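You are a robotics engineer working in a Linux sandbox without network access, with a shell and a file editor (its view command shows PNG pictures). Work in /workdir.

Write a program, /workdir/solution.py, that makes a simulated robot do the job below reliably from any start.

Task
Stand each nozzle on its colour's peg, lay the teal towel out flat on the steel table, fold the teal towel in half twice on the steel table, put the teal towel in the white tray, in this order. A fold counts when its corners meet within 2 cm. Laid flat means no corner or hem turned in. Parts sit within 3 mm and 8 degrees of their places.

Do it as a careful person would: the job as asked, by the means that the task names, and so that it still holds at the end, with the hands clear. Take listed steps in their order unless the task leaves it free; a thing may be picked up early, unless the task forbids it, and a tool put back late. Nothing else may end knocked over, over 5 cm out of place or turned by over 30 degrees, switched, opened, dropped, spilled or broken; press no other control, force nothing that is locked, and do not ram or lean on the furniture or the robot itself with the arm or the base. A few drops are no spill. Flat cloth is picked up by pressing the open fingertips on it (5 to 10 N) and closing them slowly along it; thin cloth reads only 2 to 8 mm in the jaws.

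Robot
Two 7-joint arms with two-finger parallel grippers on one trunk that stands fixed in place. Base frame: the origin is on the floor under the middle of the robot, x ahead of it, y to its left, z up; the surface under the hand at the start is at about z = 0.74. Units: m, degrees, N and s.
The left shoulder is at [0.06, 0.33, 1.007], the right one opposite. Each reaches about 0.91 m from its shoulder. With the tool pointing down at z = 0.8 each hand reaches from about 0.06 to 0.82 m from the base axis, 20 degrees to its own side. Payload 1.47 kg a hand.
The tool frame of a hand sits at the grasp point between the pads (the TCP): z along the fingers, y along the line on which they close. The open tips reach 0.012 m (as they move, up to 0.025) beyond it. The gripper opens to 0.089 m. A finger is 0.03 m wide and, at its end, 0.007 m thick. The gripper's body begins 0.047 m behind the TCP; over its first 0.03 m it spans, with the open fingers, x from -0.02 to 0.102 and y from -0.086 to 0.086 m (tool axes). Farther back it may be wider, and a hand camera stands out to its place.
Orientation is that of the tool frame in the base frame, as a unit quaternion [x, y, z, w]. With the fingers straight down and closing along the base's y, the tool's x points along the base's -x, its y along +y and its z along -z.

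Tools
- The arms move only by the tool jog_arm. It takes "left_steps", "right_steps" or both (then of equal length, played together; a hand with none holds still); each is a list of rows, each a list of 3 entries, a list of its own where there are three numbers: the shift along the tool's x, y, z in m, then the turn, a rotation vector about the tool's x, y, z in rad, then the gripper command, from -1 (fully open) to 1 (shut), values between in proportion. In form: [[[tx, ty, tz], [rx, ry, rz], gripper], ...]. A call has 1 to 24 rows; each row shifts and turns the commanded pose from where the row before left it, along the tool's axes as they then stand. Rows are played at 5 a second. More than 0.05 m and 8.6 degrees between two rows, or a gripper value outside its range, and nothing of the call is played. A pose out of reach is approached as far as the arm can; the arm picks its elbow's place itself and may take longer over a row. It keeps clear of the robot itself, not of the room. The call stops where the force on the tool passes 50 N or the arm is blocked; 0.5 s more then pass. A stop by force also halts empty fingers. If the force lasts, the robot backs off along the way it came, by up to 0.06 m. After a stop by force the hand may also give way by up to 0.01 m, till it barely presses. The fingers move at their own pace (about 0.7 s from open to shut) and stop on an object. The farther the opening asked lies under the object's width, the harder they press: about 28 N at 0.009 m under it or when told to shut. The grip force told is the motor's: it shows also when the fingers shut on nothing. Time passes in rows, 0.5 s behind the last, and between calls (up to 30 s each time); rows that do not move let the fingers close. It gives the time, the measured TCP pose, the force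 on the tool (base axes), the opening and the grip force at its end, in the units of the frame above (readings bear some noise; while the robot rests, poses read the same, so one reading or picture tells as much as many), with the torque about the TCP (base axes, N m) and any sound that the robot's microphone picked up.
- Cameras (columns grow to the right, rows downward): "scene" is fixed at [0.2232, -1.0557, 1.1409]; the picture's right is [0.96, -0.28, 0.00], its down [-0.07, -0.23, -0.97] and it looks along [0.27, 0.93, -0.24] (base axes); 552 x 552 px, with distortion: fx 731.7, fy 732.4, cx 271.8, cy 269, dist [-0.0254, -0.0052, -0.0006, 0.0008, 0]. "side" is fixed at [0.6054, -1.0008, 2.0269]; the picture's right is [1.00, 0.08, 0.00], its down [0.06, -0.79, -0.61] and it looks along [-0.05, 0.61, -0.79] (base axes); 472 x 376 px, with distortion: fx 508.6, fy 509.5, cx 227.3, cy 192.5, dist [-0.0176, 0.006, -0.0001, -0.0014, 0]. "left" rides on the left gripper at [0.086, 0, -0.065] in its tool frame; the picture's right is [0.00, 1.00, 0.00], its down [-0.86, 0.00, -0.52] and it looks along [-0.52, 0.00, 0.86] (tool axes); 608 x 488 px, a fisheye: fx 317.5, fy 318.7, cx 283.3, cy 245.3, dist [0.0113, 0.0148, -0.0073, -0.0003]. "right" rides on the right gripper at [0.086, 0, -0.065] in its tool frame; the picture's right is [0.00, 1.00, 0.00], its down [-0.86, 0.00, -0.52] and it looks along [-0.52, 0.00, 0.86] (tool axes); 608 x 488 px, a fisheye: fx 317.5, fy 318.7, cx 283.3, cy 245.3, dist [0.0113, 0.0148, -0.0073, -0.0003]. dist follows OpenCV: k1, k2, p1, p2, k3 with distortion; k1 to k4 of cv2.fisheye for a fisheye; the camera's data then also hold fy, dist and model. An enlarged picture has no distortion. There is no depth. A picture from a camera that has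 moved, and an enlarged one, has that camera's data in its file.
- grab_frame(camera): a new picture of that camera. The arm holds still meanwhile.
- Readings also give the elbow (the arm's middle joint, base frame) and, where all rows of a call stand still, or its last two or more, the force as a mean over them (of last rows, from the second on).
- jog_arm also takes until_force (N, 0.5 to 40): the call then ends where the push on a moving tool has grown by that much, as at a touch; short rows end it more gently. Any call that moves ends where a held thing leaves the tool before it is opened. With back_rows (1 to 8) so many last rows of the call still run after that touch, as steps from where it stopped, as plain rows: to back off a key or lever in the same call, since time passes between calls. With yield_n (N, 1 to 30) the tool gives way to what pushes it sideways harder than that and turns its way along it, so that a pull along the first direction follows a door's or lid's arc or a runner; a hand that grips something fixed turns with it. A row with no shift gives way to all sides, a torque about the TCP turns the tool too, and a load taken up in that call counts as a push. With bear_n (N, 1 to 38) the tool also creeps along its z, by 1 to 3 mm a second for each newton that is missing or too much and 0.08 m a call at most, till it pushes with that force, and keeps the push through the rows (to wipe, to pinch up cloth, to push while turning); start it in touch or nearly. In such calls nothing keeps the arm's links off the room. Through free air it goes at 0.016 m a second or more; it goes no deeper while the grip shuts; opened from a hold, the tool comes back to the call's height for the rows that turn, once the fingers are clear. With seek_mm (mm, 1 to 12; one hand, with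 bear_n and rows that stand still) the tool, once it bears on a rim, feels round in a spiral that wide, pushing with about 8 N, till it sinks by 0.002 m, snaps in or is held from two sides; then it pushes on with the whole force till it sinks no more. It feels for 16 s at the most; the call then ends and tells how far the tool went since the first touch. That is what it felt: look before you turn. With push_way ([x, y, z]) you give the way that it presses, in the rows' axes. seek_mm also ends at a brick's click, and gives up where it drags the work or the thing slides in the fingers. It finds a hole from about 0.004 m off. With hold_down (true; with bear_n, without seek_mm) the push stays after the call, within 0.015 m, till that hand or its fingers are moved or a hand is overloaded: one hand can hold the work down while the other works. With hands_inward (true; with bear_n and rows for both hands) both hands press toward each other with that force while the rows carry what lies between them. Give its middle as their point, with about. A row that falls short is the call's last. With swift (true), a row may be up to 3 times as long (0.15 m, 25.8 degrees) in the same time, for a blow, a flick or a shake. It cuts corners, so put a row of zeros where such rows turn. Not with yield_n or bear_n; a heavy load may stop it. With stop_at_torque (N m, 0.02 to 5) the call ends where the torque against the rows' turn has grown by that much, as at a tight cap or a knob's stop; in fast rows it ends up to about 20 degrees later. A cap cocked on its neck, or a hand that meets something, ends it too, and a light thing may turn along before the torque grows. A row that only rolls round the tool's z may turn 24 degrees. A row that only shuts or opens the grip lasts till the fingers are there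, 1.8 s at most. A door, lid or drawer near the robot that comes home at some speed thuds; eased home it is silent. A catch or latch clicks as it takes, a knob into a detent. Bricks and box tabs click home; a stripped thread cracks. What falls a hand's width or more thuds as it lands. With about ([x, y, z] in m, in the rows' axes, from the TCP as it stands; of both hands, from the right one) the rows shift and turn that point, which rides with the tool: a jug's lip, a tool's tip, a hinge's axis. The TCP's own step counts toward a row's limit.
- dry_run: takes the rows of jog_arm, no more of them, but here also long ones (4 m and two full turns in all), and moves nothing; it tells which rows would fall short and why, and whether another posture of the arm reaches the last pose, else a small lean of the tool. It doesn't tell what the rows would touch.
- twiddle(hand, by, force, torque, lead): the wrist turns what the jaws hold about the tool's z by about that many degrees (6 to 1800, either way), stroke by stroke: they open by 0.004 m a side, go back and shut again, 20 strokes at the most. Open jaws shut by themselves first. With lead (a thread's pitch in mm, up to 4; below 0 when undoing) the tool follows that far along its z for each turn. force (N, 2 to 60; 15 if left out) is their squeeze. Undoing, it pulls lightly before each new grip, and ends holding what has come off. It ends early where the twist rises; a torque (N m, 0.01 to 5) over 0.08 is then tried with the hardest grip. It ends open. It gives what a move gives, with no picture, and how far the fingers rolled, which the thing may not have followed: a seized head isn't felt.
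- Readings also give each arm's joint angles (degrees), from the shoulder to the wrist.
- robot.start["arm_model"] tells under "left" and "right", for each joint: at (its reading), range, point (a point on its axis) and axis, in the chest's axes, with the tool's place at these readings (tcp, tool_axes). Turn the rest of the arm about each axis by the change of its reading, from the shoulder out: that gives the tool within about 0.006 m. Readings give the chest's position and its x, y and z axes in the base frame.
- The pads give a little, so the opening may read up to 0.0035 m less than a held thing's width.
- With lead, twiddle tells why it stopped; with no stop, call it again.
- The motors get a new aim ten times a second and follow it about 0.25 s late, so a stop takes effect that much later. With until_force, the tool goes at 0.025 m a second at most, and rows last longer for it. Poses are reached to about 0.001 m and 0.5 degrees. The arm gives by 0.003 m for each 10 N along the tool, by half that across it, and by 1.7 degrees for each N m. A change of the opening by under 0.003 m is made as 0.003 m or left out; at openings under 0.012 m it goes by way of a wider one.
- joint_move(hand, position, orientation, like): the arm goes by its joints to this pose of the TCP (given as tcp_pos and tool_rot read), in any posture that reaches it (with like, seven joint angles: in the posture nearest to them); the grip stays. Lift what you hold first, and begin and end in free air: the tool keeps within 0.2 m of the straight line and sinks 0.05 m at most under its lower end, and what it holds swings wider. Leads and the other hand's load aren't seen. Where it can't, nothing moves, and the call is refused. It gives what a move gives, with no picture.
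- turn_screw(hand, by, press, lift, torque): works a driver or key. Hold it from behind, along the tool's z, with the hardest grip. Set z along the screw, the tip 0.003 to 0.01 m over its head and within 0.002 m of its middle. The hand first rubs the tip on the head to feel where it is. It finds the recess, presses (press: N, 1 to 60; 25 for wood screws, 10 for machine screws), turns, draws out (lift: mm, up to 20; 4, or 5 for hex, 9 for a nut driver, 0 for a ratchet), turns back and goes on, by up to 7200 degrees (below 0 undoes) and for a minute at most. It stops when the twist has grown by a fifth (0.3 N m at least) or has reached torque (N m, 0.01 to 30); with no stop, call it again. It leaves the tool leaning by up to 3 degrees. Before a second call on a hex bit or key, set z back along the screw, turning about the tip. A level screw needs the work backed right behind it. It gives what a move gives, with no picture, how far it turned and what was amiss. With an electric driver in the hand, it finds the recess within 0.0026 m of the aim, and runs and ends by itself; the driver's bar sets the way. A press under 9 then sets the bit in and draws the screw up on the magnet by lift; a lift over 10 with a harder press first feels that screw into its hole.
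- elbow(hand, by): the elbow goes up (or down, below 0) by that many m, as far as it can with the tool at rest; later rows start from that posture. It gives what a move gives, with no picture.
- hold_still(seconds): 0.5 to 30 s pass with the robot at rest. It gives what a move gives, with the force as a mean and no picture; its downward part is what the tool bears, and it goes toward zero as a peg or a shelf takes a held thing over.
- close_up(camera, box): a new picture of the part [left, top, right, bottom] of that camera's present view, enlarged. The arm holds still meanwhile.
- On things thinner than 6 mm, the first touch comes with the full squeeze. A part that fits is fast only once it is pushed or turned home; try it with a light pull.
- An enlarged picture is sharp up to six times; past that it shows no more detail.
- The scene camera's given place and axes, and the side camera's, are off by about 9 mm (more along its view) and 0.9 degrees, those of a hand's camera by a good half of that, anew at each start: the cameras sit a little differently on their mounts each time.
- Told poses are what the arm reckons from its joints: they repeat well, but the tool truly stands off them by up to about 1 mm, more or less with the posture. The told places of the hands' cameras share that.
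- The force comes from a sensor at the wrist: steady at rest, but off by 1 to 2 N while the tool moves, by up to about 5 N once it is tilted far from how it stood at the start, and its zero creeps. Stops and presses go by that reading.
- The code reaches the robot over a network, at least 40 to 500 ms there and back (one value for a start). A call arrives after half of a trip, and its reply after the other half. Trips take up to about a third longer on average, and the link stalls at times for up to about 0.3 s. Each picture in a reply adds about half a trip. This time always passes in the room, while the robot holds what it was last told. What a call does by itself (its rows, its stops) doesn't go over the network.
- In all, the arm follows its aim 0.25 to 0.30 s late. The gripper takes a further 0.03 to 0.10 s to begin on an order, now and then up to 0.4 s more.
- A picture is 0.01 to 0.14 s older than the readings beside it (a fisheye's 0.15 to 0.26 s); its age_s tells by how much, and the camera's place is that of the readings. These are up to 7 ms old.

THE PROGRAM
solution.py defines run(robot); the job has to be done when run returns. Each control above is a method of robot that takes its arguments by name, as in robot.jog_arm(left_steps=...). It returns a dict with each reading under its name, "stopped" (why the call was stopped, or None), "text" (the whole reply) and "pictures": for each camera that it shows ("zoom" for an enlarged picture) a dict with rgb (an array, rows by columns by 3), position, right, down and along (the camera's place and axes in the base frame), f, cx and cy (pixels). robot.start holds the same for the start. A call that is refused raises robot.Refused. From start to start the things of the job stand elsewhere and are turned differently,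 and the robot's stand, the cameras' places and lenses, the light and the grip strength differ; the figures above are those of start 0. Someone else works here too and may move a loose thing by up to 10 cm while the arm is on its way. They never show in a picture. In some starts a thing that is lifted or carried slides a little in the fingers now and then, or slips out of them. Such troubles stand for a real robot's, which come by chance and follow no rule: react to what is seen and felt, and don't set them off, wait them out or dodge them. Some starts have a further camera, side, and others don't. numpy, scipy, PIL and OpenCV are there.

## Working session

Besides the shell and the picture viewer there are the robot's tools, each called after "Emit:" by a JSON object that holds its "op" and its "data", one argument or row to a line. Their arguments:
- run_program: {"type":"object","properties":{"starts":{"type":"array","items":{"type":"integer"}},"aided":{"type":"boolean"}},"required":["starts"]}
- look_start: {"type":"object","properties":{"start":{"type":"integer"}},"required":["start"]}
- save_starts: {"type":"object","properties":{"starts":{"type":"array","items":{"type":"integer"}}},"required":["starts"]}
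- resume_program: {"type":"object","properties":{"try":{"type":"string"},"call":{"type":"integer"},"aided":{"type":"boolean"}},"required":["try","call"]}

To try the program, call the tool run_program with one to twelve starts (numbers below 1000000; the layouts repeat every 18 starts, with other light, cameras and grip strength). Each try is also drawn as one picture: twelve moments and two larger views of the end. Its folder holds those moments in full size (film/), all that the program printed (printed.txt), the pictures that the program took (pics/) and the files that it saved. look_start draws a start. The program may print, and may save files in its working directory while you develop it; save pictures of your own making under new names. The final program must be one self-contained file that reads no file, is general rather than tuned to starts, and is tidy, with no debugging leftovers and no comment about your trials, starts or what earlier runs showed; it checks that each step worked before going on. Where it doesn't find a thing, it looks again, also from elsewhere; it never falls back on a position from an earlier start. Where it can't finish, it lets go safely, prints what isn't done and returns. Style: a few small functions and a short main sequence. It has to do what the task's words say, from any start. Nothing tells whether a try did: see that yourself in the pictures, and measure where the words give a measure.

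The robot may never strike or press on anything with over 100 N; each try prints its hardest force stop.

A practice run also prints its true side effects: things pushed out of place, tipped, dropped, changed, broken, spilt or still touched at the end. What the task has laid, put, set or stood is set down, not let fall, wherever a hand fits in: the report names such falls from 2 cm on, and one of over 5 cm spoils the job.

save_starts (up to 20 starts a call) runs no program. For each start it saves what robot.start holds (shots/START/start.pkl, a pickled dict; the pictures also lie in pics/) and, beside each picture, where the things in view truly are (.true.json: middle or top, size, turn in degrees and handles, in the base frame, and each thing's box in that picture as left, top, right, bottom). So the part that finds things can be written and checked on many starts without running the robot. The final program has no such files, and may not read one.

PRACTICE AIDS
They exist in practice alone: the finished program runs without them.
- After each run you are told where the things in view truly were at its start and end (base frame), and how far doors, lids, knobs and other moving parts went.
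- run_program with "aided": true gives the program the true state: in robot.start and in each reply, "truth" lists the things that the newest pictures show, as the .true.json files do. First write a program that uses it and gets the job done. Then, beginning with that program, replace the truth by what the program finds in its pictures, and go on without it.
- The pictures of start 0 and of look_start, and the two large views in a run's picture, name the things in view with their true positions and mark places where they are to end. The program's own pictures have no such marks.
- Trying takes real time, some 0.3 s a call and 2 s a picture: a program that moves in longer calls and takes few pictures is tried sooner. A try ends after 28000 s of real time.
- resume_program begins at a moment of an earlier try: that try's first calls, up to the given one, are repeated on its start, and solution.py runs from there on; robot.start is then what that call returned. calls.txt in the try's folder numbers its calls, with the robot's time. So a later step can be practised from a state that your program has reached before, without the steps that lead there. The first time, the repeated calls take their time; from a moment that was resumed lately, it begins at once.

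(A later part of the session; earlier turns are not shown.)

```bash
cd /workdir/dev; cat p0_head.py p1*.py p2*.py
```

```text
"""Nozzles onto their pegs, then the towel: spread, folded twice and put in the tray.

Lengths are in m and angles in degrees, in the robot's base frame.
"""
import itertools
import time
from collections import namedtuple

import cv2
import numpy as np
from scipy import ndimage
from scipy.optimize import least_squares
from scipy.spatial.transform import Rotation

HANDS = ("left", "right")
SIDE = {"left": 1, "right": -1}
SHOULDER = {hand: np.array([0.06, 0.33 * SIDE[hand], 1.007]) for hand in HANDS}
TABLE = 0.74                    # height of the table top
OPEN = 0.089                    # widest opening of a gripper
TIPS = 0.025                    # nearly shut fingertips reach this far beyond the TCP
WALL_GAP = 0.015                # at least this much lies between the table's left edge and the wall
OTHER = {"left": "right", "right": "left"}
HOME = {hand: np.array([0.46, 0.26 * SIDE[hand], 1.02, 180 * SIDE[hand], 0, 0, OPEN]) for hand in HANDS}

HUES = {"red": (2, 14), "yellow": (42, 12), "green": (127, 25), "blue": (225, 18), "teal": (179, 24)}
COLOURS = ("red", "yellow", "green", "blue")
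DISC_Z, DISC_RADIUS, PEG_HEIGHT = TABLE + 0.010, 0.017, 0.030
BODY_RADIUS, BODY_LENGTH, BODY_MIDDLE = 0.011, 0.025, 0.0215    # a nozzle's coloured part
LENGTH, WIDTH = 0.39, 0.272     # the towel
TRAY = np.array([0.266, 0.236])  # the middle line of the tray's rim
RIM_Z = TABLE + 0.024


class Unfinished(Exception):
    """A step cannot be completed."""


def unit(vector):
    return np.asarray(vector, float) / (np.linalg.norm(vector, axis=-1, keepdims=True) + 1e-12)


def heading(degrees):
    return np.stack([np.cos(np.radians(degrees)), np.sin(np.radians(degrees))], -1)


def bearing(vector):
    return np.degrees(np.arctan2(vector[..., 1], vector[..., 0]))


def wrapped(degrees, period=360):
    return (degrees + period / 2) % period - period / 2


def distance(a, b):
    return np.linalg.norm(np.asarray(a) - b, axis=-1)


# ---------------------------------------------------------------- pictures

class View:
    """A hand camera's picture; `fix` (shift, turn, in the camera's axes) corrects its told pose."""

    def __init__(self, picture, fix):
        self.picture = picture
        told = np.array([picture["right"], picture["down"], picture["along"]])
        self.axes = Rotation.from_rotvec(fix[3:]).as_matrix() @ told
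        self.origin = picture["position"] + fix[:3] @ told
        self.focal = np.array([picture["f"], picture.get("fy", picture["f"])])
        self.centre = np.array([picture["cx"], picture["cy"]])
        self.fisheye = picture["dist"] if picture.get("model") == "fisheye" else None
        self._balanced = None

    def bend(self, angle):
        if self.fisheye is None:
            return np.tan(angle)
        return angle * np.polyval([*self.fisheye[::-1], 1], angle ** 2)

    def project(self, points):
        local = (np.asarray(points) - self.origin) @ self.axes.T
        angle = np.arctan2(np.linalg.norm(local[..., :2], axis=-1, keepdims=True), local[..., 2:])
        return unit(local[..., :2]) * self.bend(np.minimum(angle, 1.45)) * self.focal + self.centre

    def rays(self, pixels):
        flat = (np.asarray(pixels, float) - self.centre) / self.focal
        angles = np.linspace(0, 1.45, 1500)
        angle = np.interp(np.linalg.norm(flat, axis=-1, keepdims=True), self.bend(angles), angles)
        return np.concatenate([unit(flat) * np.sin(angle), np.cos(angle)], -1) @ self.axes

    def on_plane(self, pixels, z):
        rays = self.rays(pixels)
        return (self.origin + rays * (z - self.origin[2]) / np.minimum(rays[..., 2:], -0.01))[..., :2]

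    def sample(self, image, points, z):
        """What `image` shows at these (x, y) places on the level z."""
        pixels = self.project(np.concatenate([points, np.full_like(points[..., :1], z)], -1)).astype(np.float32)
        return cv2.remap(image, pixels[..., 0], pixels[..., 1], cv2.INTER_LINEAR)

    @property
    def balanced(self):
        """The picture with the grey of the room scaled to (1, 1, 1)."""
        if self._balanced is None:
            image = cv2.GaussianBlur(self.picture["rgb"].astype(np.float32), (0, 0), 0.7)
            pixels = image.reshape(-1, 3)[::7]
            value = pixels.max(1)
            grey = (value > np.percentile(value, 60)) & (pixels.min(1) > 0.7 * value)
            self._balanced = image / (np.median(pixels[grey], 0) if grey.any() else value.mean()).astype(np.float32)
        return self._balanced

    def mask(self, colour):
        hue, saturation, value = cv2.split(cv2.cvtColor(self.balanced, cv2.COLOR_RGB2HSV))
        middle, spread = HUES[colour]
        near = np.abs((hue - middle + 180) % 360 - 180) < spread
        vivid = saturation > (0.42 if colour in ("red", "yellow") else 0.28)
        return (near & vivid & (saturation * value > 0.07)).astype(np.uint8)

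    def blobs(self, colour, z, least, without=()):
        """Patches of a colour as (place on the level z, outline in pixels), leaving out some convex solids."""
        found, mask = [], self.mask(colour)
        for solid in without:
            cv2.fillConvexPoly(mask, cv2.convexHull(self.project(solid).round().astype(np.int32)), 0)
        for outline in cv2.findContours(mask, cv2.RETR_EXTERNAL, cv2.CHAIN_APPROX_NONE)[0]:
            if cv2.contourArea(outline) < 12:
                continue
            pixels = outline[:, 0].astype(float)
            moments = cv2.moments(cv2.convexHull((self.on_plane(pixels, z) * 1000).astype(np.float32)))
            if least < moments["m00"] * 1e-6 < 3e-3:
                found.append((np.array([moments["m10"], moments["m01"]]) / moments["m00"] / 1000, pixels))
        return found


# ---------------------------------------------------------------- arms

# Points on a hand's outline, in its tool frame: fingertips, knuckles, camera, the box opposite it, wrist.
HAND_OUTLINE = np.array([[x, y, z] for x, half, z in (
    (-0.015, 0.035, TIPS), (0.015, 0.035, TIPS), (-0.02, 0.07, -0.047), (0.02, 0.07, -0.047), (0.117, 0.02, -0.06),
    (-0.062, 0.03, -0.085), (-0.05, 0.05, -0.17), (0.05, 0.05, -0.17), (-0.08, 0.08, -0.25), (0.08, 0.08, -0.25))
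    for y in (-half, half)])


def attitude(yaw, lean):
    """Fingers down, turned by `yaw` (0: camera toward the robot), the tips swung by `lean` (x, y)."""
    return (Rotation.from_rotvec([lean[1], -lean[0], 0], degrees=True)
            * Rotation.from_euler("z", yaw, degrees=True) * Rotation.from_quat([0, 1, 0, 0]))


def reaches(hand, point, lean):
    """Whether the arm reaches a point, with its fingers leaning so, and has some bend to spare."""
    cos, sin = heading(np.hypot(*lean))
    along, offset = np.r_[sin * unit(lean), -cos], point - SHOULDER[hand]
    return np.hypot(offset @ along - 0.25, np.linalg.norm(np.cross(offset, along)) - 0.076) < 0.625


def reaching_lean(hand, point):
    """The least outward lean of the fingers with which the arm reaches a point."""
    leans = np.arange(46)[:, None] * unit(point[:2] - SHOULDER[hand][:2])
    return next((lean for lean in leans if reaches(hand, point, lean)), leans[-1])


class Arm:
    """An arm's kinematics, to foresee what it reaches and where its elbow goes."""

    def __init__(self, model, chest):
        self.at, self.range = np.array(model["at"]), np.array(model["range"])
        self.axes, self.points = np.array(model["axis"]), np.array(model["point"]) + chest
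        self.tcp, self.tool = np.array(model["tcp"]) + chest, np.array(model["tool_axes"]).T

    def chain(self, joints):
        """The joints' points and axes, the TCP and the tool's axes at these joint angles."""
        turns = Rotation.from_rotvec(self.axes * (joints - self.at)[:, None], degrees=True).as_matrix()
        turn, shift, points, axes = np.eye(3), np.zeros(3), [], []
        for point, axis, own in zip(self.points, self.axes, turns):
            points.append(turn @ point + shift)
            axes.append(turn @ axis)
            shift, turn = shift + turn @ (point - own @ point), turn @ own
        return np.array(points), np.array(axes), turn @ self.tcp + shift, turn @ self.tool

    def settle(self, joints, pose, swivel=0.0):
        """The least change of the joints that reaches a pose, after `swivel` degrees of self-motion."""
        goal = attitude(pose[3], pose[4:6]).as_matrix()
        for step in range(3):
            points, axes, tcp, tool = self.chain(joints)
            jacobian = np.c_[np.cross(axes, tcp - points), axes].T
            error = np.r_[pose[:3] - tcp, Rotation.from_matrix(goal @ tool.T).as_rotvec()]
            joints = joints + np.degrees(np.linalg.lstsq(jacobian, error, rcond=1e-3)[0])
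            if swivel and not step:
                free = np.linalg.svd(jacobian)[2][-1]
                joints = joints + swivel * free * np.sign(free[0] - free[2])
        return joints

    def sweep(self, joints, track):
        """How far to the left the elbow's housing gets along a track; inf if a joint nears its limit."""
        widest = -np.inf
        for pose in track:
            joints = self.settle(joints, pose)
            points, axes = self.chain(joints)[:2]
            widest = max(widest, points[3, 1] + 0.13 * max(axes[3, 1], 0.45))
            if np.any(np.abs(joints - self.range.mean(1)) > np.ptp(self.range, axis=1) / 2 - 2):
                return np.inf
        return widest


class Rig:
    """Both arms, driven by absolute poses [x, y, z, yaw, lean x, lean y, opening]."""

    def __init__(self, robot):
        self.robot = robot
        self.reading = dict(robot.start)
        self.fix = {hand: np.zeros(6) for hand in HANDS}
        self.left_arm = Arm(robot.start["arm_model"]["left"], robot.start["chest position"])
        self.wall = 0.49                    # until it is seen: as near as leaves room for the arm
        self.aim = {}
        for hand in HANDS:
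            yaw = SIDE[hand] * (self.reading[hand + "_joint angles"][6] + 170)
            gap = 0 if self.reading[hand + "_grasp_force"] > 5 else self.width(hand)
            self.aim[hand] = np.array([0, 0, 0, yaw, 0, 0, gap])
            self.sync(hand)

    def call(self, control, **arguments):
        reply = getattr(self.robot, control)(**arguments)
        self.reading.update(reply)
        return reply

    def place(self, hand):
        return np.array(self.reading[hand + "_tcp_pos"])

    def force(self, hand):
        return np.array(self.reading[hand + "_wrist_force"])

    def width(self, hand):
        return self.reading[hand + "_grip_width"]

    def look(self, hand):
        time.sleep(0.35)                    # a picture is older than its readings: let the arm come to rest
        return View(self.call("grab_frame", camera=hand)["pictures"][hand], self.fix[hand])

    def sync(self, hand):
        """Take the measured pose as the commanded one."""
        measured = Rotation.from_quat(self.reading[hand + "_tool_rot"])
        along = measured.apply([0, 0, 1])
        lean = unit(along[:2]) * np.degrees(np.arctan2(np.hypot(*along[:2]), -along[2]))
        last = self.aim[hand][3]
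        yaw = last - (attitude(last, lean).inv() * measured).as_rotvec(degrees=True)[2]
        self.aim[hand] = np.r_[self.place(hand), yaw, lean, self.aim[hand][6]]

    def pose(self, hand, at=(), z=None, yaw=None, lean=None, gap=None):
        """The present pose with the given parts changed."""
        pose = self.aim[hand].copy()
        pose[:len(at)] = at
        for part, value in ((2, z), (3, yaw), (slice(4, 6), lean), (6, gap)):
            if value is not None:
                pose[part] = value
        return pose

    def reaching(self, hand, point, yaw=None, gap=None):
        return self.pose(hand, point, yaw=yaw, lean=reaching_lean(hand, point), gap=gap)

    def rows(self, hand, track):
        rows = []
        for a, b in zip([self.aim[hand], *track], track):
            back = attitude(a[3], a[4:6]).inv()
            rows.append([back.apply(b[:3] - a[:3]).round(6).tolist(),
                         (back * attitude(b[3], b[4:6])).as_rotvec().round(6).tolist(),
                         float(np.clip(1 - 2 * b[6] / OPEN, -1, 1))])
        return rows

    def repose(self, hand, pose, joints):
        """Go to a pose in the posture nearest to these joint angles, if the arm can."""
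        try:
            self.call("joint_move", hand=hand, position=pose[:3].tolist(), like=list(map(float, joints)),
                      orientation=attitude(pose[3], pose[4:6]).as_quat().tolist())
        except self.robot.Refused:
            return
        self.sync(hand)

    def tuck_elbow(self, track):
        """Swivel the left elbow beforehand if the track would swing it against the wall."""
        here, now = self.aim["left"], np.array(self.reading["left_joint angles"])
        widest = self.left_arm.sweep(now, track)
        if widest < self.wall - 0.012 or distance(here[:3], np.array(track)[:, :3]).max() < 0.02:
            return
        options = [(widest, now)]
        for swivel in (-10, 10):
            joints = now
            for count in range(1, 8):
                joints = self.left_arm.settle(joints, here, swivel)
                widest = self.left_arm.sweep(joints, [here, *track])
                options.append((max(widest, self.wall - 0.05) + 0.0015 * count, joints))
                if widest < self.wall - 0.05:
                    break
        best = min(options, key=lambda option: option[0])[1]
        note("  tuck", options[0][0], min(o[0] for o in options), now, best.round())  #D
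        if best is not now:
            self.repose("left", here, best)

    def off_wall(self, pose):
        """The left hand's pose, shifted as far as it takes to keep the hand off the wall."""
        excess = pose[1] + attitude(pose[3], pose[4:6]).apply(HAND_OUTLINE)[:, 1].max() - (self.wall - 0.002)
        if excess > 0: note("  wall", excess, pose)  #D
        return np.r_[pose[0], pose[1] - max(excess, 0), pose[2:]]

    def play(self, tracks, **options):
        """Play one pose a row; tells whether the hands went all the way."""
        arrived = True
        for first in range(0, len(next(iter(tracks.values()))), 24):
            part = {hand: track[first:first + 24] for hand, track in tracks.items()}
            if "left" in part:
                part["left"] = [self.off_wall(pose) for pose in part["left"]]
                self.tuck_elbow(part["left"])
            reply = self.call("jog_arm", **{hand + "_steps": self.rows(hand, part[hand]) for hand in part}, **options)
            for hand in part:
                self.aim[hand] = part[hand][-1].copy()
                astray = distance(self.aim[hand][:3], self.place(hand)) > (0.003 if "out of reach" in reply["text"] else 0.015)
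                if astray and not reply["stopped"]: note("  MISS", hand, self.aim[hand], self.place(hand))  #D
                if reply["stopped"] or "bear_n" in options or astray:
                    self.sync(hand)
                    arrived = False
            if reply["stopped"]:
                break
        return arrived

    def move(self, ways, step=0.045, **options):
        """Go straight from pose to pose; `ways` holds equally many poses for each hand that moves."""
        turn = 22 if options.get("swift") else 8
        tracks = {hand: [self.aim[hand]] for hand in ways}
        for poses in zip(*ways.values()):
            changes = [pose - tracks[hand][-1] for hand, pose in zip(ways, poses)]
            count = max(max(np.linalg.norm(c[:3]) / step, (abs(c[3]) + np.hypot(*c[4:6])) / turn) for c in changes)
            count = max(1, int(np.ceil(count - 1e-6)))
            for hand, pose in zip(ways, poses):
                tracks[hand] += list(np.linspace(tracks[hand][-1], pose, count + 1)[1:])
        return self.play({hand: track[1:] for hand, track in tracks.items()}, **options)

    def go(self, hand, at=(), z=None, yaw=None, lean=None, gap=None, **options):
        return self.move({hand: [self.pose(hand, at, z, yaw, lean, gap)]}, **options)
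```

```bash
cd /workdir/dev; cat p3*.py p4*.py
```

```text
# ---------------------------------------------------------------- survey

def disc_centre(view, outline):
    points = view.on_plane(outline, DISC_Z)
    fit = least_squares(lambda p: distance(points, p[:2]) - p[2], [*points.mean(0), DISC_RADIUS],
                        loss="cauchy", f_scale=0.0004, x_scale=0.001)
    on_circle = np.mean(np.abs(fit.fun) < 0.0012)
    return fit.x[:2] if on_circle > 0.6 and abs(fit.x[2] - DISC_RADIUS) < 0.002 else None


def find_pegs(view):
    """The four discs, one of each colour, in an evenly spaced row; None if they are not all seen."""
    discs = [[centre for _, outline in view.blobs(colour, DISC_Z, 5e-4)
              if (centre := disc_centre(view, outline)) is not None] for colour in COLOURS]
    for row in itertools.product(*discs):
        row = np.array(row)
        steps = np.diff(row[np.argsort(row[:, np.ptp(row, axis=0).argmax()])], axis=0)
        if distance(steps, steps.mean(0)).max() < 0.005 and 0.04 < np.linalg.norm(steps.mean(0)) < 0.08:
            return row
    return None


def calibrate(rig, shots, pegs):
    """Fit the hand cameras' mounting errors and the pegs' places to the discs seen in (hand, view) shots."""
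    sightings = []
    for hand, view in shots:
        for index, colour in enumerate(COLOURS):
            for place, outline in view.blobs(colour, DISC_Z, 5e-4):
                if distance(place, pegs[index]) < 0.03 and (centre := disc_centre(view, outline)) is not None:
                    sightings.append((HANDS.index(hand), view.picture, index, view.project([*centre, DISC_Z])))

    def misfit(p):
        fixes, places = p[:12].reshape(2, 6), p[12:].reshape(4, 2)
        errors = [View(picture, fixes[hand]).on_plane(pixel, DISC_Z) - places[index]
                  for hand, picture, index, pixel in sightings]
        return np.r_[np.ravel(errors) / 0.0004, (fixes / np.repeat([0.004, 0.008], 3)).ravel(),
                     (places - pegs).ravel() / 0.03]

    fit = least_squares(misfit, np.r_[np.zeros(12), pegs.ravel()], loss="soft_l1", f_scale=2, x_scale=0.001)
    rig.fix = dict(zip(HANDS, fit.x[:12].reshape(2, 6)))
    note("calib", len(sightings), [s[0] for s in sightings].count(1), "rms mm", np.sqrt(np.mean(fit.fun[:-20] ** 2)) * 0.4, "fix", fit.x[:12] * 1000, "pegs", fit.x[12:])  #D
    return fit.x[12:].reshape(4, 2)


def table_edge(view, start, outward):
    """How far from `start` the table ends in the direction `outward`: the sharpest long step into the dark."""
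    reach = np.arange(0.06, 0.3, 0.002)
    along = np.linspace(-0.08, 0.08, 41)[:, None, None] * np.array([outward[1], -outward[0]])
    band = view.sample(view.balanced, start + reach[:, None] * outward + along, TABLE)
    level = np.log(band + 0.05)
    drop = np.median((level[:, :-4] - level[:, 4:]).max(-1) * (band[:, 4:].sum(-1) > 0), 0)
    first = np.argmax(drop > min(0.18, 0.7 * drop.max()))
    return reach[2:-2][first + drop[first:first + 5].argmax()]


class Bench:
    """The fixed things: the pegs, the table's front edge and the wall along its left edge."""

    def __init__(self, pegs, view):
        self.pegs = dict(zip(COLOURS, pegs))
        self.rack = pegs.mean(0)
        self.front = self.rack[0] - table_edge(view, self.rack, np.array([-1, 0]))
        self.wall = self.rack[1] + table_edge(view, self.rack + [0, 0.06], np.array([0, 1])) + 0.06 + WALL_GAP
        self.middle = pegs[:, 1].min() - 0.058 - LENGTH / 2     # of the place where the towel is to be spread
        self.tray_moved = np.zeros(2)                           # by the robot: along y, and its turn


def turn_cameras_outward(rig):
    """The wrists start near a joint limit, where the elbows would swing wide: turn them before going anywhere."""
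    ways = {}
    for hand in HANDS:
        yaw, goal = rig.aim[hand][3], 180 * SIDE[hand]
        ways[hand] = [rig.pose(hand, yaw=yaw + 0.22 * (goal - yaw)),
                      rig.pose(hand, HOME[hand][:3], yaw=yaw + 0.5 * (goal - yaw)), HOME[hand]]
    rig.move({hand: way[:1] for hand, way in ways.items()}, swift=True)
    rig.move({hand: way[1:] for hand, way in ways.items()}, swift=True)


def survey(rig):
    """Find the pegs, and calibrate both hand cameras on them from several sides."""
    shots = [(hand, View(rig.robot.start["pictures"][hand], rig.fix[hand])) for hand in HANDS]
    turn_cameras_outward(rig)
    pegs = find_pegs(shots[0][1])
    for place in ((0.42, 0.26, 1.0), (0.55, 0.28, 0.98), (0.45, 0.12, 1.0), (0.34, 0.28, 0.98)):
        if pegs is None:
            rig.go("left", place, lean=(20, 0))
            pegs = find_pegs(rig.look("left"))
    if pegs is None:
        raise Unfinished("the pegs were not found")
    x, y = pegs.mean(0)
    for hand, at, yaw, lean in (("left", (x, y - 0.06, 0.96), 90, (0, 0)),
                                ("left", (x + 0.01, y, 0.86), 180, (5, 0)),
                                ("left", (x - 0.06, y, 0.98), 180, (12, 0))):
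        rig.go(hand, at, yaw=yaw, lean=lean, swift=True)
        shots.append((hand, rig.look(hand)))
    overview = shots[-1][1].picture
    for at, yaw, lean in (((x - 0.06, y - 0.30, 0.98), -180, (20, 20)), ((x - 0.03, y - 0.26, 0.90), -260, (5, 15))):
        rig.go("right", at, yaw=yaw, lean=lean, swift=True)
        shots.append(("right", rig.look("right")))
    rig.move({"right": [HOME["right"]]}, swift=True)
    pegs = calibrate(rig, shots, pegs)
    bench = Bench(pegs, View(overview, rig.fix["left"]))
    rig.wall = bench.wall
    return bench


# ---------------------------------------------------------------- nozzles

UP = np.array([0.0, 0.0, 1.0])
GRIP_Z = TABLE + 0.042          # TCP height at which the fingertips hold a standing nozzle's body
LYING_Z = TABLE + TIPS + 0.003  # and that for one that has fallen over
NOZZLE_GAP = 0.046
ELBOW_IN = (15, 12, -12, 130, 5, 40, 5)     # joint angles of the left arm, well away from the wall
Sighting = namedtuple("Sighting", "place misfit outline")       # the misfit is that of a standing nozzle


def body_misfit(view, outline, middle, axis):
    """How far (pixels) a patch's hull lies from that of a nozzle's body, leaving out the end behind its neck."""
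    across = unit(np.cross(axis, [0.3, 0.8, 0.1]))
    ring = BODY_RADIUS * heading(np.arange(0, 360, 10)) @ [across, np.cross(axis, across)]
    ends = middle + np.outer([-0.5, 0.5], axis) * BODY_LENGTH
    rims = view.project(np.vstack([ends[0] + ring, ends[1] + ring]))
    foot, neck = view.project(ends)
    ways = heading(bearing(neck - foot) + np.linspace(70, 290, 23)).T
    return (outline @ ways).max(0) + 0.3 - (rims @ ways).max(0)


def fit_standing(view, outline, base=TABLE):
    z = base + BODY_MIDDLE
    fit = least_squares(lambda p: body_misfit(view, outline, np.r_[p, z], UP), view.on_plane(outline.mean(0), z),
                        loss="soft_l1", f_scale=0.7, diff_step=1e-4)
    scale = distance(view.origin, np.r_[fit.x, z]) / view.focal[0]
    return fit.x, np.sqrt(np.mean(fit.fun ** 2)) * scale


def rod(place, radius, low, high):
    return [(*(place + radius * way), z) for way in heading(np.arange(0, 360, 15)) for z in (low, high)]


def find_nozzle(view, bench, colour):
    """The nozzle of this colour where it is loose on the table; None if it is not seen there."""
    peg = bench.pegs[colour]
    without = rod(peg, DISC_RADIUS + 0.003, DISC_Z - 0.003, DISC_Z), rod(peg, 0.007, DISC_Z, DISC_Z + PEG_HEIGHT + 0.002)
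    seen = [Sighting(*fit_standing(view, outline), outline)
            for place, outline in view.blobs(colour, TABLE + BODY_MIDDLE, 1.2e-4, without)
            if bench.front - 0.02 < place[0] < bench.front + 0.55 and bench.middle - 0.3 < place[1] < bench.wall + 0.01]
    note("   find", colour, [s[:2] for s in seen], (truth(colour) or {}).get("centre"))  #D
    return min((one for one in seen if one.misfit < 0.004), key=lambda one: one.misfit, default=None)


def peg_is_bare(view, bench, colour):
    disc = bench.pegs[colour] + np.arange(0.002, 0.015, 0.002)[:, None, None] * heading(np.arange(0, 360, 10))
    note("   bare", colour, view.sample(view.mask(colour), disc, DISC_Z).mean())  #D
    return view.sample(view.mask(colour), disc, DISC_Z).mean() > 0.87


def plan_grasp(bench, place, others, z=GRIP_Z, gap=NOZZLE_GAP, yaws=range(60, 271, 15), tilts=range(-32, 33, 8)):
    """The hand's (room, yaw, lean) that reaches a nozzle and keeps off its neighbours, the rack and the wall."""
    plans = []
    obstacles = [(other, 0.014) for other in others] + [(peg, 0.011 if z >= GRIP_Z else 0.02) for peg in bench.pegs.values()]
    for yaw, tilt in itertools.product(yaws, tilts):
        lean = tilt * heading(yaw)
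        outline = attitude(yaw, lean).apply(HAND_OUTLINE) + (*place, z)
        room, body = bench.wall - outline[:, 1].max(), outline[4:]
        for other, radius in obstacles:
            offset = np.abs(heading(np.array([yaw, yaw + 90])) @ (other - place)) - [0.015, gap / 2 + 0.014]
            room = min(room, np.linalg.norm(np.maximum(offset, 0)) + min(offset.max(), 0) - radius,
                       np.maximum(distance(body[:, :2], other) - 0.03, body[:, 2] - TABLE - 0.055).min())
        room -= 0.05 * (not reaches("left", (*place, z + 0.03), lean))
        plans.append((min(room, 0.015) - 1e-5 * abs(yaw - 180) - 2e-4 * abs(tilt), yaw, lean))
    return max(plans, key=lambda plan: plan[0])


def has_nozzle(rig):
    return rig.aim["left"][6] < 0.015 and 0.02 < rig.width("left") < 0.031


def shut_on_nozzle(rig):
    rig.move({"left": [rig.pose("left", gap=gap) for gap in (0.032, 0.012)]})
    note("  grip", rig.aim["left"], rig.width("left"), rig.force("left"))  #D
    return has_nozzle(rig)


def lift_nozzle(rig, place, z):
    """From the pose above it: go down around a nozzle, grip it and lift it over its neighbours."""
    rig.go("left", (*place, z + 0.035))
    rig.go("left", z=z, until_force=6)
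    return (rig.place("left")[2] < z + 0.006 and shut_on_nozzle(rig)
            and rig.go("left", z=z + 0.058, step=0.03) and has_nozzle(rig))


def release_nozzle(rig):
    rig.go("left", gap=max(0.034, min(rig.aim["left"][6], NOZZLE_GAP)))
    rig.go("left", z=max(rig.aim["left"][2], GRIP_Z + 0.07))


def clear_spot(bench, others):
    """A place beside the rack where the hand has room to lean both ways."""
    x = min(bench.rack[0] + np.array([-0.09, 0.09]), key=lambda x: abs(x - 0.52))
    spots = [np.array([x, bench.wall - off]) for off in (0.22, 0.25, 0.28, 0.31)]
    return max(spots, key=lambda spot: min([0.075, *(distance(spot, other) for other in others)]))


def bring_out(rig, bench, place, others):
    """Take a fallen nozzle out of a tight place, by whatever grip there is room for."""
    room, yaw, lean = plan_grasp(bench, place, others, LYING_Z, 0.062)
    z = LYING_Z + 0.0002 * np.linalg.norm(lean)
    note("  bring out", place, room, yaw, lean)  #D
    rig.go("left", (*(place - 0.01 * np.sin(np.radians(lean))), GRIP_Z + 0.06), yaw=yaw, lean=lean, gap=0.062, swift=True)
    rig.go("left", z=z + 0.035)
    rig.go("left", z=z, until_force=6)
    shut_on_nozzle(rig)
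    peek("scene")  #D
    if rig.width("left") > 0.015 and rig.go("left", z=z + 0.058, step=0.03) and rig.go("left", clear_spot(bench, others)):
        rig.go("left", z=z + 0.02)
        rig.go("left", z=z, until_force=3)
    rig.go("left", gap=0.062)
    rig.go("left", z=GRIP_Z + 0.07)


def stand_up(rig, bench, place, axis, others):
    """Take a fallen nozzle to a clear spot, grip it anew with the hand leaning, and swing it upright."""
    aside = 0.007                                        # a grip so far off its middle tells the foot by its width
    room, yaw, lean = max((plan_grasp(bench, place - aside * heading(yaw), others, LYING_Z, 0.04, [yaw], [0])
                           for yaw in axis % 180 + np.array([0, 180]) if 20 < yaw < 310), key=lambda plan: plan[0])
    note("  stand up", place, axis, room)  #D
    if room < -0.002:
        return bring_out(rig, bench, place, others)
    rig.go("left", (*(place - aside * heading(yaw)), GRIP_Z + 0.06), yaw=yaw, lean=lean, gap=0.04, swift=True)
    if not lift_nozzle(rig, place - aside * heading(yaw), LYING_Z):
        return
    tilts = (56, -32) if rig.width("left") > 0.025 else (-32, 56)
    x, y = clear_spot(bench, others)

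    def leaning(tilt, height, gap):
        cos, sin = heading(tilt)
        return rig.pose("left", (x, y + 0.002 - TIPS * sin, TABLE + height + TIPS * cos), yaw=270, lean=(0, tilt), gap=gap)

    if not (rig.go("left", (x, y + aside), yaw=270) and has_nozzle(rig)):
        return
    rig.tuck_elbow([leaning(tilt, 0.03, 0) for way in ((0, tilts[0]), tilts) for tilt in np.linspace(*way, 8)])
    rig.go("left", z=LYING_Z + 0.01)
    rig.go("left", z=LYING_Z - 0.002, until_force=3)
    rig.go("left", gap=0.036)
    rig.move({"left": [leaning(tilt, 0.002 + 0.015 * abs(heading(tilt)[1]), 0.036) for tilt in np.linspace(0, tilts[0], 8)[1:]]})
    peek("scene")  #D
    if shut_on_nozzle(rig):
        rig.move({"left": [leaning(tilt, 0.034, 0.012) for tilt in np.linspace(*tilts, 7)]})
        rig.move({"left": [leaning(tilts[1], 0.014, 0.012)]}, until_force=3)
        peek("scene")  #D
    rig.go("left", gap=0.04)
    rig.go("left", z=GRIP_Z + 0.13)
    rig.repose("left", rig.pose("left", (x, y - 0.03, 0.95), yaw=180, lean=(0, 0)), ELBOW_IN)


def pick_nozzle(rig, bench, colour, place, others):
    """Look again from just above, as it may have been moved or knocked over, and lift it; gives where it stood, or None."""
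    for _ in range(4):
        _, yaw, lean = plan_grasp(bench, place, others)
        rig.go("left", (*place, GRIP_Z + 0.06), yaw=yaw, lean=lean, gap=NOZZLE_GAP, swift=True)
        seen = find_nozzle(rig.look("left"), bench, colour)
        if seen is None:
            return None
        moved, place = distance(seen.place, place), seen.place
        if moved < 0.008:
            break
    else:
        return None
    if seen.misfit > 0.0009:
        rig.go("left", (*(place - [0, 0.086]), GRIP_Z + 0.07), yaw=270, lean=(0, 0), swift=True)      # the camera over it
        view = rig.look("left")
        if (seen := find_nozzle(view, bench, colour)) is None:
            return None
        centre, size, turn = cv2.minAreaRect((view.on_plane(seen.outline, TABLE + 0.017) * 1000).astype(np.float32))
        centre, place = np.array(centre) / 1000, seen.place
        note("  above", centre, size, turn, truth(colour))  #D
        if view.sample(view.mask(colour), centre + 0.002 * heading(np.arange(0, 360, 45))[None], TABLE + 0.017).all():
            return stand_up(rig, bench, centre, turn + 90 * (size[0] < size[1]), others)
        _, yaw, lean = plan_grasp(bench, place, others)
        rig.go("left", (*place, GRIP_Z + 0.06), yaw=yaw, lean=lean, swift=True)
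    return place if lift_nozzle(rig, place, GRIP_Z) else None


def seat_nozzle(rig, place, peg):
    """Slide the nozzle, lifted from `place`, down its peg; one that will not go on is put back."""
    seated, start = GRIP_Z + DISC_Z - TABLE, rig.aim["left"][:2]
    if not (rig.go("left", start + peg - place) and has_nozzle(rig)):
        return False
    rig.go("left", z=seated + PEG_HEIGHT + 0.008)
    rig.go("left", z=seated - 0.005, until_force=5)
    if has_nozzle(rig) and rig.place("left")[2] > seated + 0.004:
        note("  caught", rig.place("left")[2] - seated)  #D
        rig.play({"left": [rig.pose("left")]}, bear_n=8, seek_mm=7)
    note("  seat", rig.place("left"), rig.place("left")[2] - seated, rig.force("left"), rig.width("left"))  #D
    if has_nozzle(rig) and rig.place("left")[2] > seated + 0.02:
        rig.move({"left": [rig.pose("left", z=GRIP_Z + 0.065), rig.pose("left", start, GRIP_Z + 0.065)]})
        rig.go("left", z=GRIP_Z - 0.005, until_force=3)
        return False
    return has_nozzle(rig)


def look_at_rack(rig, bench, shift=(0, 0)):
    rig.go("left", (*(bench.rack + shift - [0.06, 0]), 0.98), yaw=180, lean=(12, 0), gap=OPEN, swift=True)
    return rig.look("left")


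def find_loose(rig, bench, view, colours):
    """Sightings of these nozzles; for those that do not show in the view, the table is searched from elsewhere."""
    loose = {}
    for shift in (None, (0.12, -0.03), (0.08, -0.22), (-0.04, -0.12), (0.03, 0.05)):
        view = look_at_rack(rig, bench, shift) if shift else view
        loose.update({colour: seen for colour in colours - set(loose) if (seen := find_nozzle(view, bench, colour))})
        if len(loose) == len(colours):
            break
    return loose


def place_nozzles(rig, bench):
    """Seat the nozzles, standing ones with the most room first; gives the colours of those that are not seated."""
    seated, tries = set(), dict.fromkeys(COLOURS, 0)
    while True:
        view = look_at_rack(rig, bench)
        bare = {colour for colour in COLOURS if peg_is_bare(view, bench, colour)}
        seated -= bare
        loose = len(seated) < len(COLOURS) and find_loose(rig, bench, view, set(COLOURS) - seated)
        if not loose or min(tries[colour] for colour in loose) >= 12:
            return sorted(bare.union(loose or ()))
        others = {colour: [seen.place for name, seen in loose.items() if name != colour] for colour in loose}
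        colour = min(loose, key=lambda name: (tries[name] // 3 + 2 * (loose[name].misfit > 0.0011),
                                              -plan_grasp(bench, loose[name].place, others[name])[0]))
        tries[colour] += 1
        place = pick_nozzle(rig, bench, colour, loose[colour].place, others[colour])
        if place is not None and seat_nozzle(rig, place, bench.pegs[colour]):
            seated.add(colour)
        release_nozzle(rig)
```

```bash
cd /workdir/dev; cat p5*.py p6*.py
```

```text
# ---------------------------------------------------------------- seeing the towel and the tray

CELL = 0.002
GRID = np.stack(np.meshgrid(np.arange(0.2, 1.1, CELL), np.arange(-0.7, 0.7, CELL), indexing="ij"), -1)
CLOTH_Z = TABLE + 0.002
Tip = namedtuple("Tip", "place inward flaw")
Hem = namedtuple("Hem", "left right inward")


def look_down(rig, bench, shift):
    """Both cameras' views of the middle of the table."""
    x, y = bench.front + 0.10 + shift[0], bench.middle + shift[1]
    rig.move({hand: [rig.pose(hand, (x, y + 0.15 * side, 1.05), yaw=180 * side, lean=(20, -8 * side), gap=OPEN)]
              for hand, side in SIDE.items()}, swift=True)
    return [rig.look(hand) for hand in HANDS]


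def cloth_in(view, points):
    return view.sample(view.mask("teal").astype(np.float32), points, CLOTH_Z) > 0.5


def straightest(points, outward):
    """The line (normal, offset) on which most of these outline points lie, its normal near `outward`."""
    normals = heading(bearing(outward) + np.arange(-15, 15.1, 0.5))
    offsets = points @ normals.T
    votes = np.exp(-((offsets[:, None] - offsets) / CELL) ** 2).sum(1)
    point, turn = np.unravel_index(votes.argmax(), votes.shape)
    return normals[turn], offsets[point, turn] + CELL / 2


class Towel:
    """The towel's outline on the table top, as far as all views agree on it."""

    def __init__(self, views):
        self.views = views
        seen = np.all([cloth_in(view, GRID) for view in views], 0).astype(np.uint8)
        outlines = cv2.findContours(seen, cv2.RETR_EXTERNAL, cv2.CHAIN_APPROX_NONE)[0]
        outline = max(outlines, key=cv2.contourArea, default=np.zeros((1, 1, 2), np.int32))
        self.mask = cv2.drawContours(np.zeros_like(seen), [outline], 0, 1, cv2.FILLED)
        self.outline = GRID[outline[:, 0, 1], outline[:, 0, 0]]
        self.area = self.mask.sum() * CELL ** 2
        centre, size, turn = cv2.minAreaRect((self.outline * 1000).astype(np.float32))
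        self.centre, self.size = np.array(centre) / 1000, np.sort(size)[::-1] / 1000
        self.along = heading((turn + 90 * (size[0] < size[1])) % 180)       # the long side, pointing left
        self.across = np.array([self.along[1], -self.along[0]])             # the short side, pointing away

    def covers(self, points):
        cells = np.clip(np.round((points - GRID[0, 0]) / CELL).astype(int), 0, np.array(self.mask.shape) - 1)
        return self.mask[cells[..., 0], cells[..., 1]] > 0

    def tips(self):
        """The outline's points; the flaw (degrees) is small for a square corner between straight hems."""
        ring = ndimage.gaussian_filter1d(self.outline, 0.8, axis=0, mode="wrap")
        run = np.cumsum(distance(ring, np.roll(ring, 1, 0)))
        marks = np.arange(0, run[-1], CELL)
        ring = np.stack([np.interp(marks, run, part, period=run[-1]) for part in ring.T], 1) if len(marks) else ring
        ahead, behind = (np.array([bearing(np.roll(ring, way * count, 0) - ring) for count in (6, 12, 20)]) for way in (-1, 1))
        angles = (behind - ahead) % 360
        sharpness = angles[:2].mean(0)
        tips = []
        for i in np.flatnonzero((sharpness == ndimage.minimum_filter1d(sharpness, 21, mode="wrap")) & (angles[1] < 135)):
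            bends = sum(abs(wrapped(leg[0, i] - leg[2, i])) for leg in (ahead, behind))
            flaw = np.abs(angles[:, i] - [104, 97, 94]).mean() + 0.5 * bends
            tips.append(Tip(ring[i], heading(ahead[1, i] + angles[1, i] / 2), flaw))
        return tips

    def edge(self, point, inward):
        """Where the cloth begins on the way through a point near its outline."""
        line = point + np.arange(-0.012, 0.06, 0.001)[:, None] * inward
        return line[self.covers(line).argmax()]

    def boxed(self, left, far):
        """A point of the box around the outline; `left` and `far` run from -1 to 1."""
        return self.centre + self.size / 2 * (left, far) @ [self.along, self.across]

    def squared(self, left, far):
        """Where the two edges at a corner would meet, and the way from there along the short one."""
        outward = np.array([left * self.along, far * self.across])
        nearby = self.outline[((self.outline - self.centre) @ outward.T > self.size / 2 - 0.15).all(1)]
        normals, offsets = zip(*(straightest(nearby, way) for way in outward))
        return np.linalg.solve(normals, offsets), heading(bearing(normals[0]) + 90 * left * far)

    def lack(self, left, far):
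        """The outline's point nearest to where a corner of the whole towel belongs, and the way on to there."""
        start, way = self.squared(left, -far)
        place = start + WIDTH * way
        reached = self.outline[distance(self.outline, place).argmin()]
        return reached, (place - reached) * (not self.covers(place))

    def bluntness(self, far):
        """By how much the outline falls short of the corners of the far (1) or near (-1) hem."""
        return max(np.linalg.norm(self.lack(left, far)[1]) for left in (1, -1))

    def is_open(self):
        """Whether the towel lies as a rectangle of its full length, with no more than flaps turned in."""
        return self.area > max(0.68 * LENGTH * WIDTH, 0.8 * self.size.prod()) and abs(self.size[0] - LENGTH) < 0.03

    def is_flat(self, slack):
        """Whether the towel shows four sharp corners and the whole length of each hem."""
        if not self.is_open() or self.area < 0.95 * LENGTH * WIDTH:
            return False
        corners = np.array([self.squared(left, far)[0] for left, far in ((1, 1), (-1, 1), (-1, -1), (1, -1))])
        shortfalls = [LENGTH, WIDTH] * 2 - distance(corners, np.roll(corners, -1, 0))
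        note("  flat?", shortfalls.round(3), [distance(self.outline, corner).min().round(3) for corner in corners], slack)  #D
        return max(*shortfalls, *(distance(self.outline, corner).min() for corner in corners)) < slack

    def measures(self, length, width):
        """Whether the outline is a rectangle of this size."""
        return np.abs(self.size - [length, width]).max() < 0.014 and self.area > 0.9 * self.size.prod()

    def hem_from(self, tip, way):
        """The long hem that leaves a corner to its left (`way` 1) or right (-1), if all of it lies free there."""
        offsets = self.outline - tip.place
        turns = wrapped(bearing(offsets) - bearing(tip.inward) - 45 * way)
        near = (np.abs(turns) < 20) & (np.abs(np.linalg.norm(offsets, axis=1) - 0.07) < 0.04)
        if tip.flaw > 35 or near.sum() < 20:
            return None
        along, outward = heading(bearing(tip.inward) + 45 * way + np.median(turns[near]) + np.array([0, 90 * way]))
        close = offsets[np.abs(offsets @ outward) < 0.04]
        along, outward = heading(bearing(close[(close @ (along + 0.8 * outward)).argmax()]) + np.array([0, 90 * way]))
        length = (close @ along).max()
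        ends = sorted([tip.place, tip.place + length * along], key=lambda end: -end[1])
        inside, outside = (self.covers(np.linspace(*ends, 20)[2:-2] + off * outward).mean() for off in (-0.02, 0.02))
        if -0.035 < length - LENGTH < 0.015 and inside > 0.9 and outside < 0.7:
            return Hem(*ends, -outward)
        return None

    def long_hem(self, far):
        """The open towel's far (1) or near (-1) hem; of one in two layers, the hem of the longer, upper one, or None."""
        if self.is_open():
            return Hem(self.boxed(1, far), self.boxed(-1, far), -far * self.across)
        tips = [tip for tip in self.tips() if tip.place[0] < self.outline[:, 0].min() + 0.012]
        return next((hem for tip in tips for way in (1, -1) if (hem := self.hem_from(tip, way)) and hem.inward[0] > 0), None)


class Tray:
    """The tray, found by the thin bright line of its rim."""

    def __init__(self, view):
        level = np.log(view.sample(view.balanced.mean(-1), GRID, RIM_Z) + 0.05)
        lines = np.minimum(cv2.morphologyEx(level, cv2.MORPH_TOPHAT, np.ones((5, 5), np.uint8)), 0.15)
        lines = cv2.GaussianBlur(lines - cv2.blur(lines, (9, 9)), (0, 0), 0.8)
        score, self.centre, self.turn = max((self.match(lines, turn) for turn in np.arange(-45, 46, 1.5)),
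                                            key=lambda match: match[0])
        self.found = score > 0.022
        self.score = score  #D

    @staticmethod
    def axes(turn):
        return heading(np.array([turn, turn + 90]))

    def match(self, lines, turn):
        corners = np.array([[1, 1], [1, -1], [-1, -1], [-1, 1]]) * TRAY / 2 @ self.axes(turn)
        cells = np.round((corners[:, ::-1] / CELL + 92) * 16).astype(np.int32)
        stencil = cv2.polylines(np.zeros((185, 185), np.uint8), [cells], True, 255, 1, cv2.LINE_AA, 4).astype(np.float32)
        scores = cv2.filter2D(lines, -1, stencil / stencil.sum(), borderType=cv2.BORDER_CONSTANT)
        return scores.max(), GRID[np.unravel_index(scores.argmax(), scores.shape)], turn

    def outside(self, points):
        """How far points lie outside the rim; below 0 inside it."""
        return (np.abs((points - self.centre) @ self.axes(self.turn).T) - TRAY / 2).max(-1)


# ---------------------------------------------------------------- handling cloth

TOUCH_Z = TABLE + TIPS          # TCP height at which the fingertips meet the table
ANY_PLEAT, ONE_LAYER, TWO_LAYERS = (0.0007, OPEN), (0.0015, 0.0038), (0.0033, OPEN)     # what the shut jaws read
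# `closing` and `camera` are the bearings of the jaws' line and, roughly, of the side that the camera is to be on.
# The hand moves by `drift` while the jaws close from `gap`; `tilt` raises the fingertip that `closing` points to.
Grip = namedtuple("Grip", "place closing camera gap drift tilt", defaults=(0, 0.04, np.zeros(2), 0))


def grip_pose(rig, hand, grip, z):
    """The pose for a grip, leaning only about the jaws' line so that both fingertips stay level."""
    point, closing, tilt = (*grip.place, TOUCH_Z), grip.closing, grip.tilt * heading(grip.closing)
    need = reaching_lean(hand, point) * (not reaches(hand, point, tilt))
    if need.any():
        closing = bearing(need) + 90 + np.clip(wrapped(closing - bearing(need) - 90, 180), -55, 55)
    yaws = SIDE[hand] * ((SIDE[hand] * (closing + 90) - 25) % 180 + np.array([25, 205]))
    yaw = max((yaw for yaw in yaws if abs(yaw) < 305), key=lambda yaw: -heading(yaw) @ heading(grip.camera))
    lean = tilt + (heading(yaw) * (need @ need) / (need @ heading(yaw)) if need.any() else 0)
    return rig.pose(hand, grip.place - TIPS * np.sin(np.radians(lean)), z, yaw, lean, grip.gap)


def can_pinch(bench, tray, hand, grip):
    """Whether the hand reaches the place, with its fingertips on the table and clear of the rack and the tray's rim."""
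    prints = grip.place + np.array(list(itertools.product((-1, 1), repeat=2))) * (grip.gap / 2 + 0.007, 0.015) @ Tray.axes(grip.closing)
    outside = tray.outside(prints)
    return (prints[:, 0].min() > bench.front - 0.01 and np.linalg.norm(reaching_lean(hand, (*grip.place, TOUCH_Z))) < 22
            and (not tray.found or outside.min() > 0.005 or outside.max() < -0.005)
            and min(distance(prints, peg).min() for peg in bench.pegs.values()) > 0.037)


def holds(rig, hand):
    return rig.aim[hand][6] == 0 and rig.width(hand) > ANY_PLEAT[0]


def still_there(rig, hand, towel, place):
    patch = place + np.stack(np.meshgrid(*[np.arange(-0.04, 0.041, CELL)] * 2), -1)
    changed = np.mean(cloth_in(rig.look(hand), patch) != towel.covers(patch))
    note("  changed", hand, changed)  #D
    return changed < 0.25


def pinch(rig, towel, grips, press=6, widths=ANY_PLEAT):
    """Press the open fingertips on the cloth (N), close them along it and lift a little; tells whether all hold such a width."""
    above = {hand: grip_pose(rig, hand, grip, TOUCH_Z + 0.09) for hand, grip in grips.items()}
    rig.move({hand: [pose] for hand, pose in above.items()}, swift=True)
    if not all(distance(rig.place(hand), above[hand][:3]) < 0.006 and still_there(rig, hand, towel, grip.place)
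               for hand, grip in grips.items()):
        return False
    rig.move({hand: [rig.pose(hand, z=TOUCH_Z + 0.02)] for hand in grips})
    wanted = {hand: rig.force(hand)[2] + press for hand in grips}
    rig.move({hand: [rig.pose(hand, z=TOUCH_Z - 0.002)] for hand in grips}, until_force=12)
    note("  press", [(rig.aim[hand].round(3), rig.force(hand)[2]) for hand in grips])  #D
    if all(rig.place(hand)[2] < TOUCH_Z + 0.016 for hand in grips):
        strokes = {}
        for hand, grip in grips.items():
            z = rig.aim[hand][2] - np.clip(0.00043 * (wanted[hand] - rig.force(hand)[2]), -0.002, 0.005)
            strokes[hand] = [rig.pose(hand, rig.aim[hand][:2] + share * grip.drift, z, gap=(1 - share) * grip.gap)
                             for share in np.linspace(0, 1, 7)]
        rig.move({hand: stroke + stroke[-1:] for hand, stroke in strokes.items()})
        note("  closed", [(rig.width(hand), rig.force(hand)) for hand in grips])  #D
        if min(rig.width(hand) for hand in grips) > widths[0]:
            rig.move({hand: [rig.pose(hand, z=rig.aim[hand][2] + 0.02)] for hand in grips}, step=0.01)
            note("  lifted", [rig.width(hand) for hand in grips])  #D
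            if all(widths[0] < rig.width(hand) < widths[1] for hand in grips):
                return True
        note("  thin", [rig.width(hand) for hand in grips])  #D
        rig.move({hand: stroke[::-1] for hand, stroke in strokes.items()})      # stroke the pleats out again
    let_go(rig, grips, max(grip.gap for grip in grips.values()))
    return False


def let_go(rig, hands, gap=0.035):
    rig.move({hand: [rig.pose(hand, gap=gap)] for hand in hands})
    rig.move({hand: [rig.pose(hand, z=max(rig.aim[hand][2] + 0.03, TOUCH_Z + 0.09))] for hand in hands})


def park(rig, bench, hand):
    rig.move({hand: [rig.pose(hand, (0.38, bench.middle + 0.37 * SIDE[hand], 1.08), yaw=180 * SIDE[hand], lean=(0, 0))]},
             swift=True)


def span_of(rig):
    return distance(rig.place("left"), rig.place("right"))


def carry(rig, span, y, stations, yaws=None, **options):
    """Move both hands abreast, `span` apart about y, through (x, height) stations; tells whether both still hold."""
    rig.move({hand: [rig.reaching(hand, (x, y + SIDE[hand] * span / 2, TOUCH_Z + height), yaw=yaws and yaws[hand])
                     for x, height in stations] for hand in HANDS}, **options)
    return all(holds(rig, hand) for hand in HANDS)


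def trail(rig, bench, hand, yaw=None):
    """Hang the towel from one pinch and draw it across the table, so that its farthest corner trails behind."""
    side = SIDE[hand]
    rig.move({OTHER[hand]: [rig.pose(OTHER[hand], z=max(rig.aim[OTHER[hand]][2], 0.9), gap=OPEN)]})
    park(rig, bench, OTHER[hand])
    start = np.array([bench.front + 0.13, np.clip(-0.15 * side, bench.middle - 0.15, bench.middle + 0.15), TOUCH_Z + 0.47])
    rig.move({hand: [rig.pose(hand, z=max(rig.aim[hand][2], TOUCH_Z + 0.15)), rig.reaching(hand, start, yaw=yaw)]})
    hang("hung", rig, hand)  #D
    if holds(rig, hand):
        rest, swung = rig.pose(hand), rig.pose(hand, start + [-0.03, 0.12 * side, 0.03])
        rig.play({hand: [swung, swung, rest, rest] * 2 + [swung, rest] * 3 + [rest] * 4}, swift=True)
        hang("shaken", rig, hand)  #D
    rig.move({hand: [rig.reaching(hand, start + (x, y * side, z)) for x, y, z in ((0.05, 0.15, -0.12), (0.13, 0.4, -0.24))]})


def put_down(rig, bench, hand):
    """End a trail: lower the pinch to the table and let go of it."""
    rig.move({hand: [rig.reaching(hand, (bench.front + 0.28, bench.middle + 0.17 * SIDE[hand], TOUCH_Z + 0.02))]})
    let_go(rig, [hand])
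    park(rig, bench, hand)


def set_down(rig, bench):
    """Bring whatever cloth is still held down onto the middle of the table, and let go of it."""
    hands = [hand for hand in HANDS if holds(rig, hand)]
    if len(hands) == 2:
        carry(rig, min(span_of(rig), 0.3), bench.middle, [(bench.front + 0.2, 0.01)])
    elif hands:
        trail(rig, bench, hands[0])
        put_down(rig, bench, hands[0])
    let_go(rig, HANDS)


# ---------------------------------------------------------------- the tray

def look_at_tray(rig, bench):
    for x, y in ((0.11, -0.27), (0.16, -0.17), (0.05, -0.33)):
        rig.go("right", (bench.front + x, bench.middle + y, 1.04), yaw=-180, lean=(20, 0), gap=OPEN, swift=True)
        view = rig.look("right")
        tray = Tray(view)
        note("tray", tray.score, tray.centre, tray.turn, truth("tray"))  #D
        if tray.found:
            return tray, view
    raise Unfinished("the tray was not found")


def slide_tray(rig, bench, tray, shift, turn):
    """Take the tray by the middle of its left rim, slide it along y and turn it."""
    start, end = (tray.centre + [0, y] + TRAY[1] / 2 * heading(tray.turn + angle + 90) for y, angle in ((0, 0), (shift, turn)))
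    z = TOUCH_Z + 0.01
    rig.move({"right": [grip_pose(rig, "right", Grip(start, tray.turn + 90, gap=0.026), z + 0.07)]}, swift=True)
    rig.go("right", z=z + 0.022)
    if rig.go("right", z=z, until_force=5) and rig.go("right", gap=0) and holds(rig, "right"):
        rig.go("right", end, yaw=rig.aim["right"][3] + turn, until_force=8)
        bench.tray_moved += np.array([shift, turn]) * min(1, distance(start, rig.place("right")[:2]) / distance(start, end))
    note("  rim", rig.width("right"), rig.force("right"), bench.tray_moved)  #D
    let_go(rig, ["right"], 0.026)


def tray_overlap(bench, tray):
    """How far the tray reaches into the place where the towel is to be spread."""
    return tray.centre[1] + TRAY / 2 @ np.abs(Tray.axes(tray.turn)[:, 1]) - (bench.middle - LENGTH / 2 - 0.037)


def make_room(rig, bench):
    for _ in range(4):
        tray, _ = look_at_tray(rig, bench)
        if tray_overlap(bench, tray) < 0.015:
            return
        park(rig, bench, "left")
        slide_tray(rig, bench, tray, min(bench.middle - LENGTH / 2 - 0.037 - TRAY[1] / 2 - tray.centre[1], -0.002), -tray.turn)


def put_tray_back(rig, bench):
    """Undo the robot's own moves of the tray."""
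    for _ in range(4):
        if abs(bench.tray_moved[0]) < 0.01:
            return
        slide_tray(rig, bench, look_at_tray(rig, bench)[0], *-bench.tray_moved)
```

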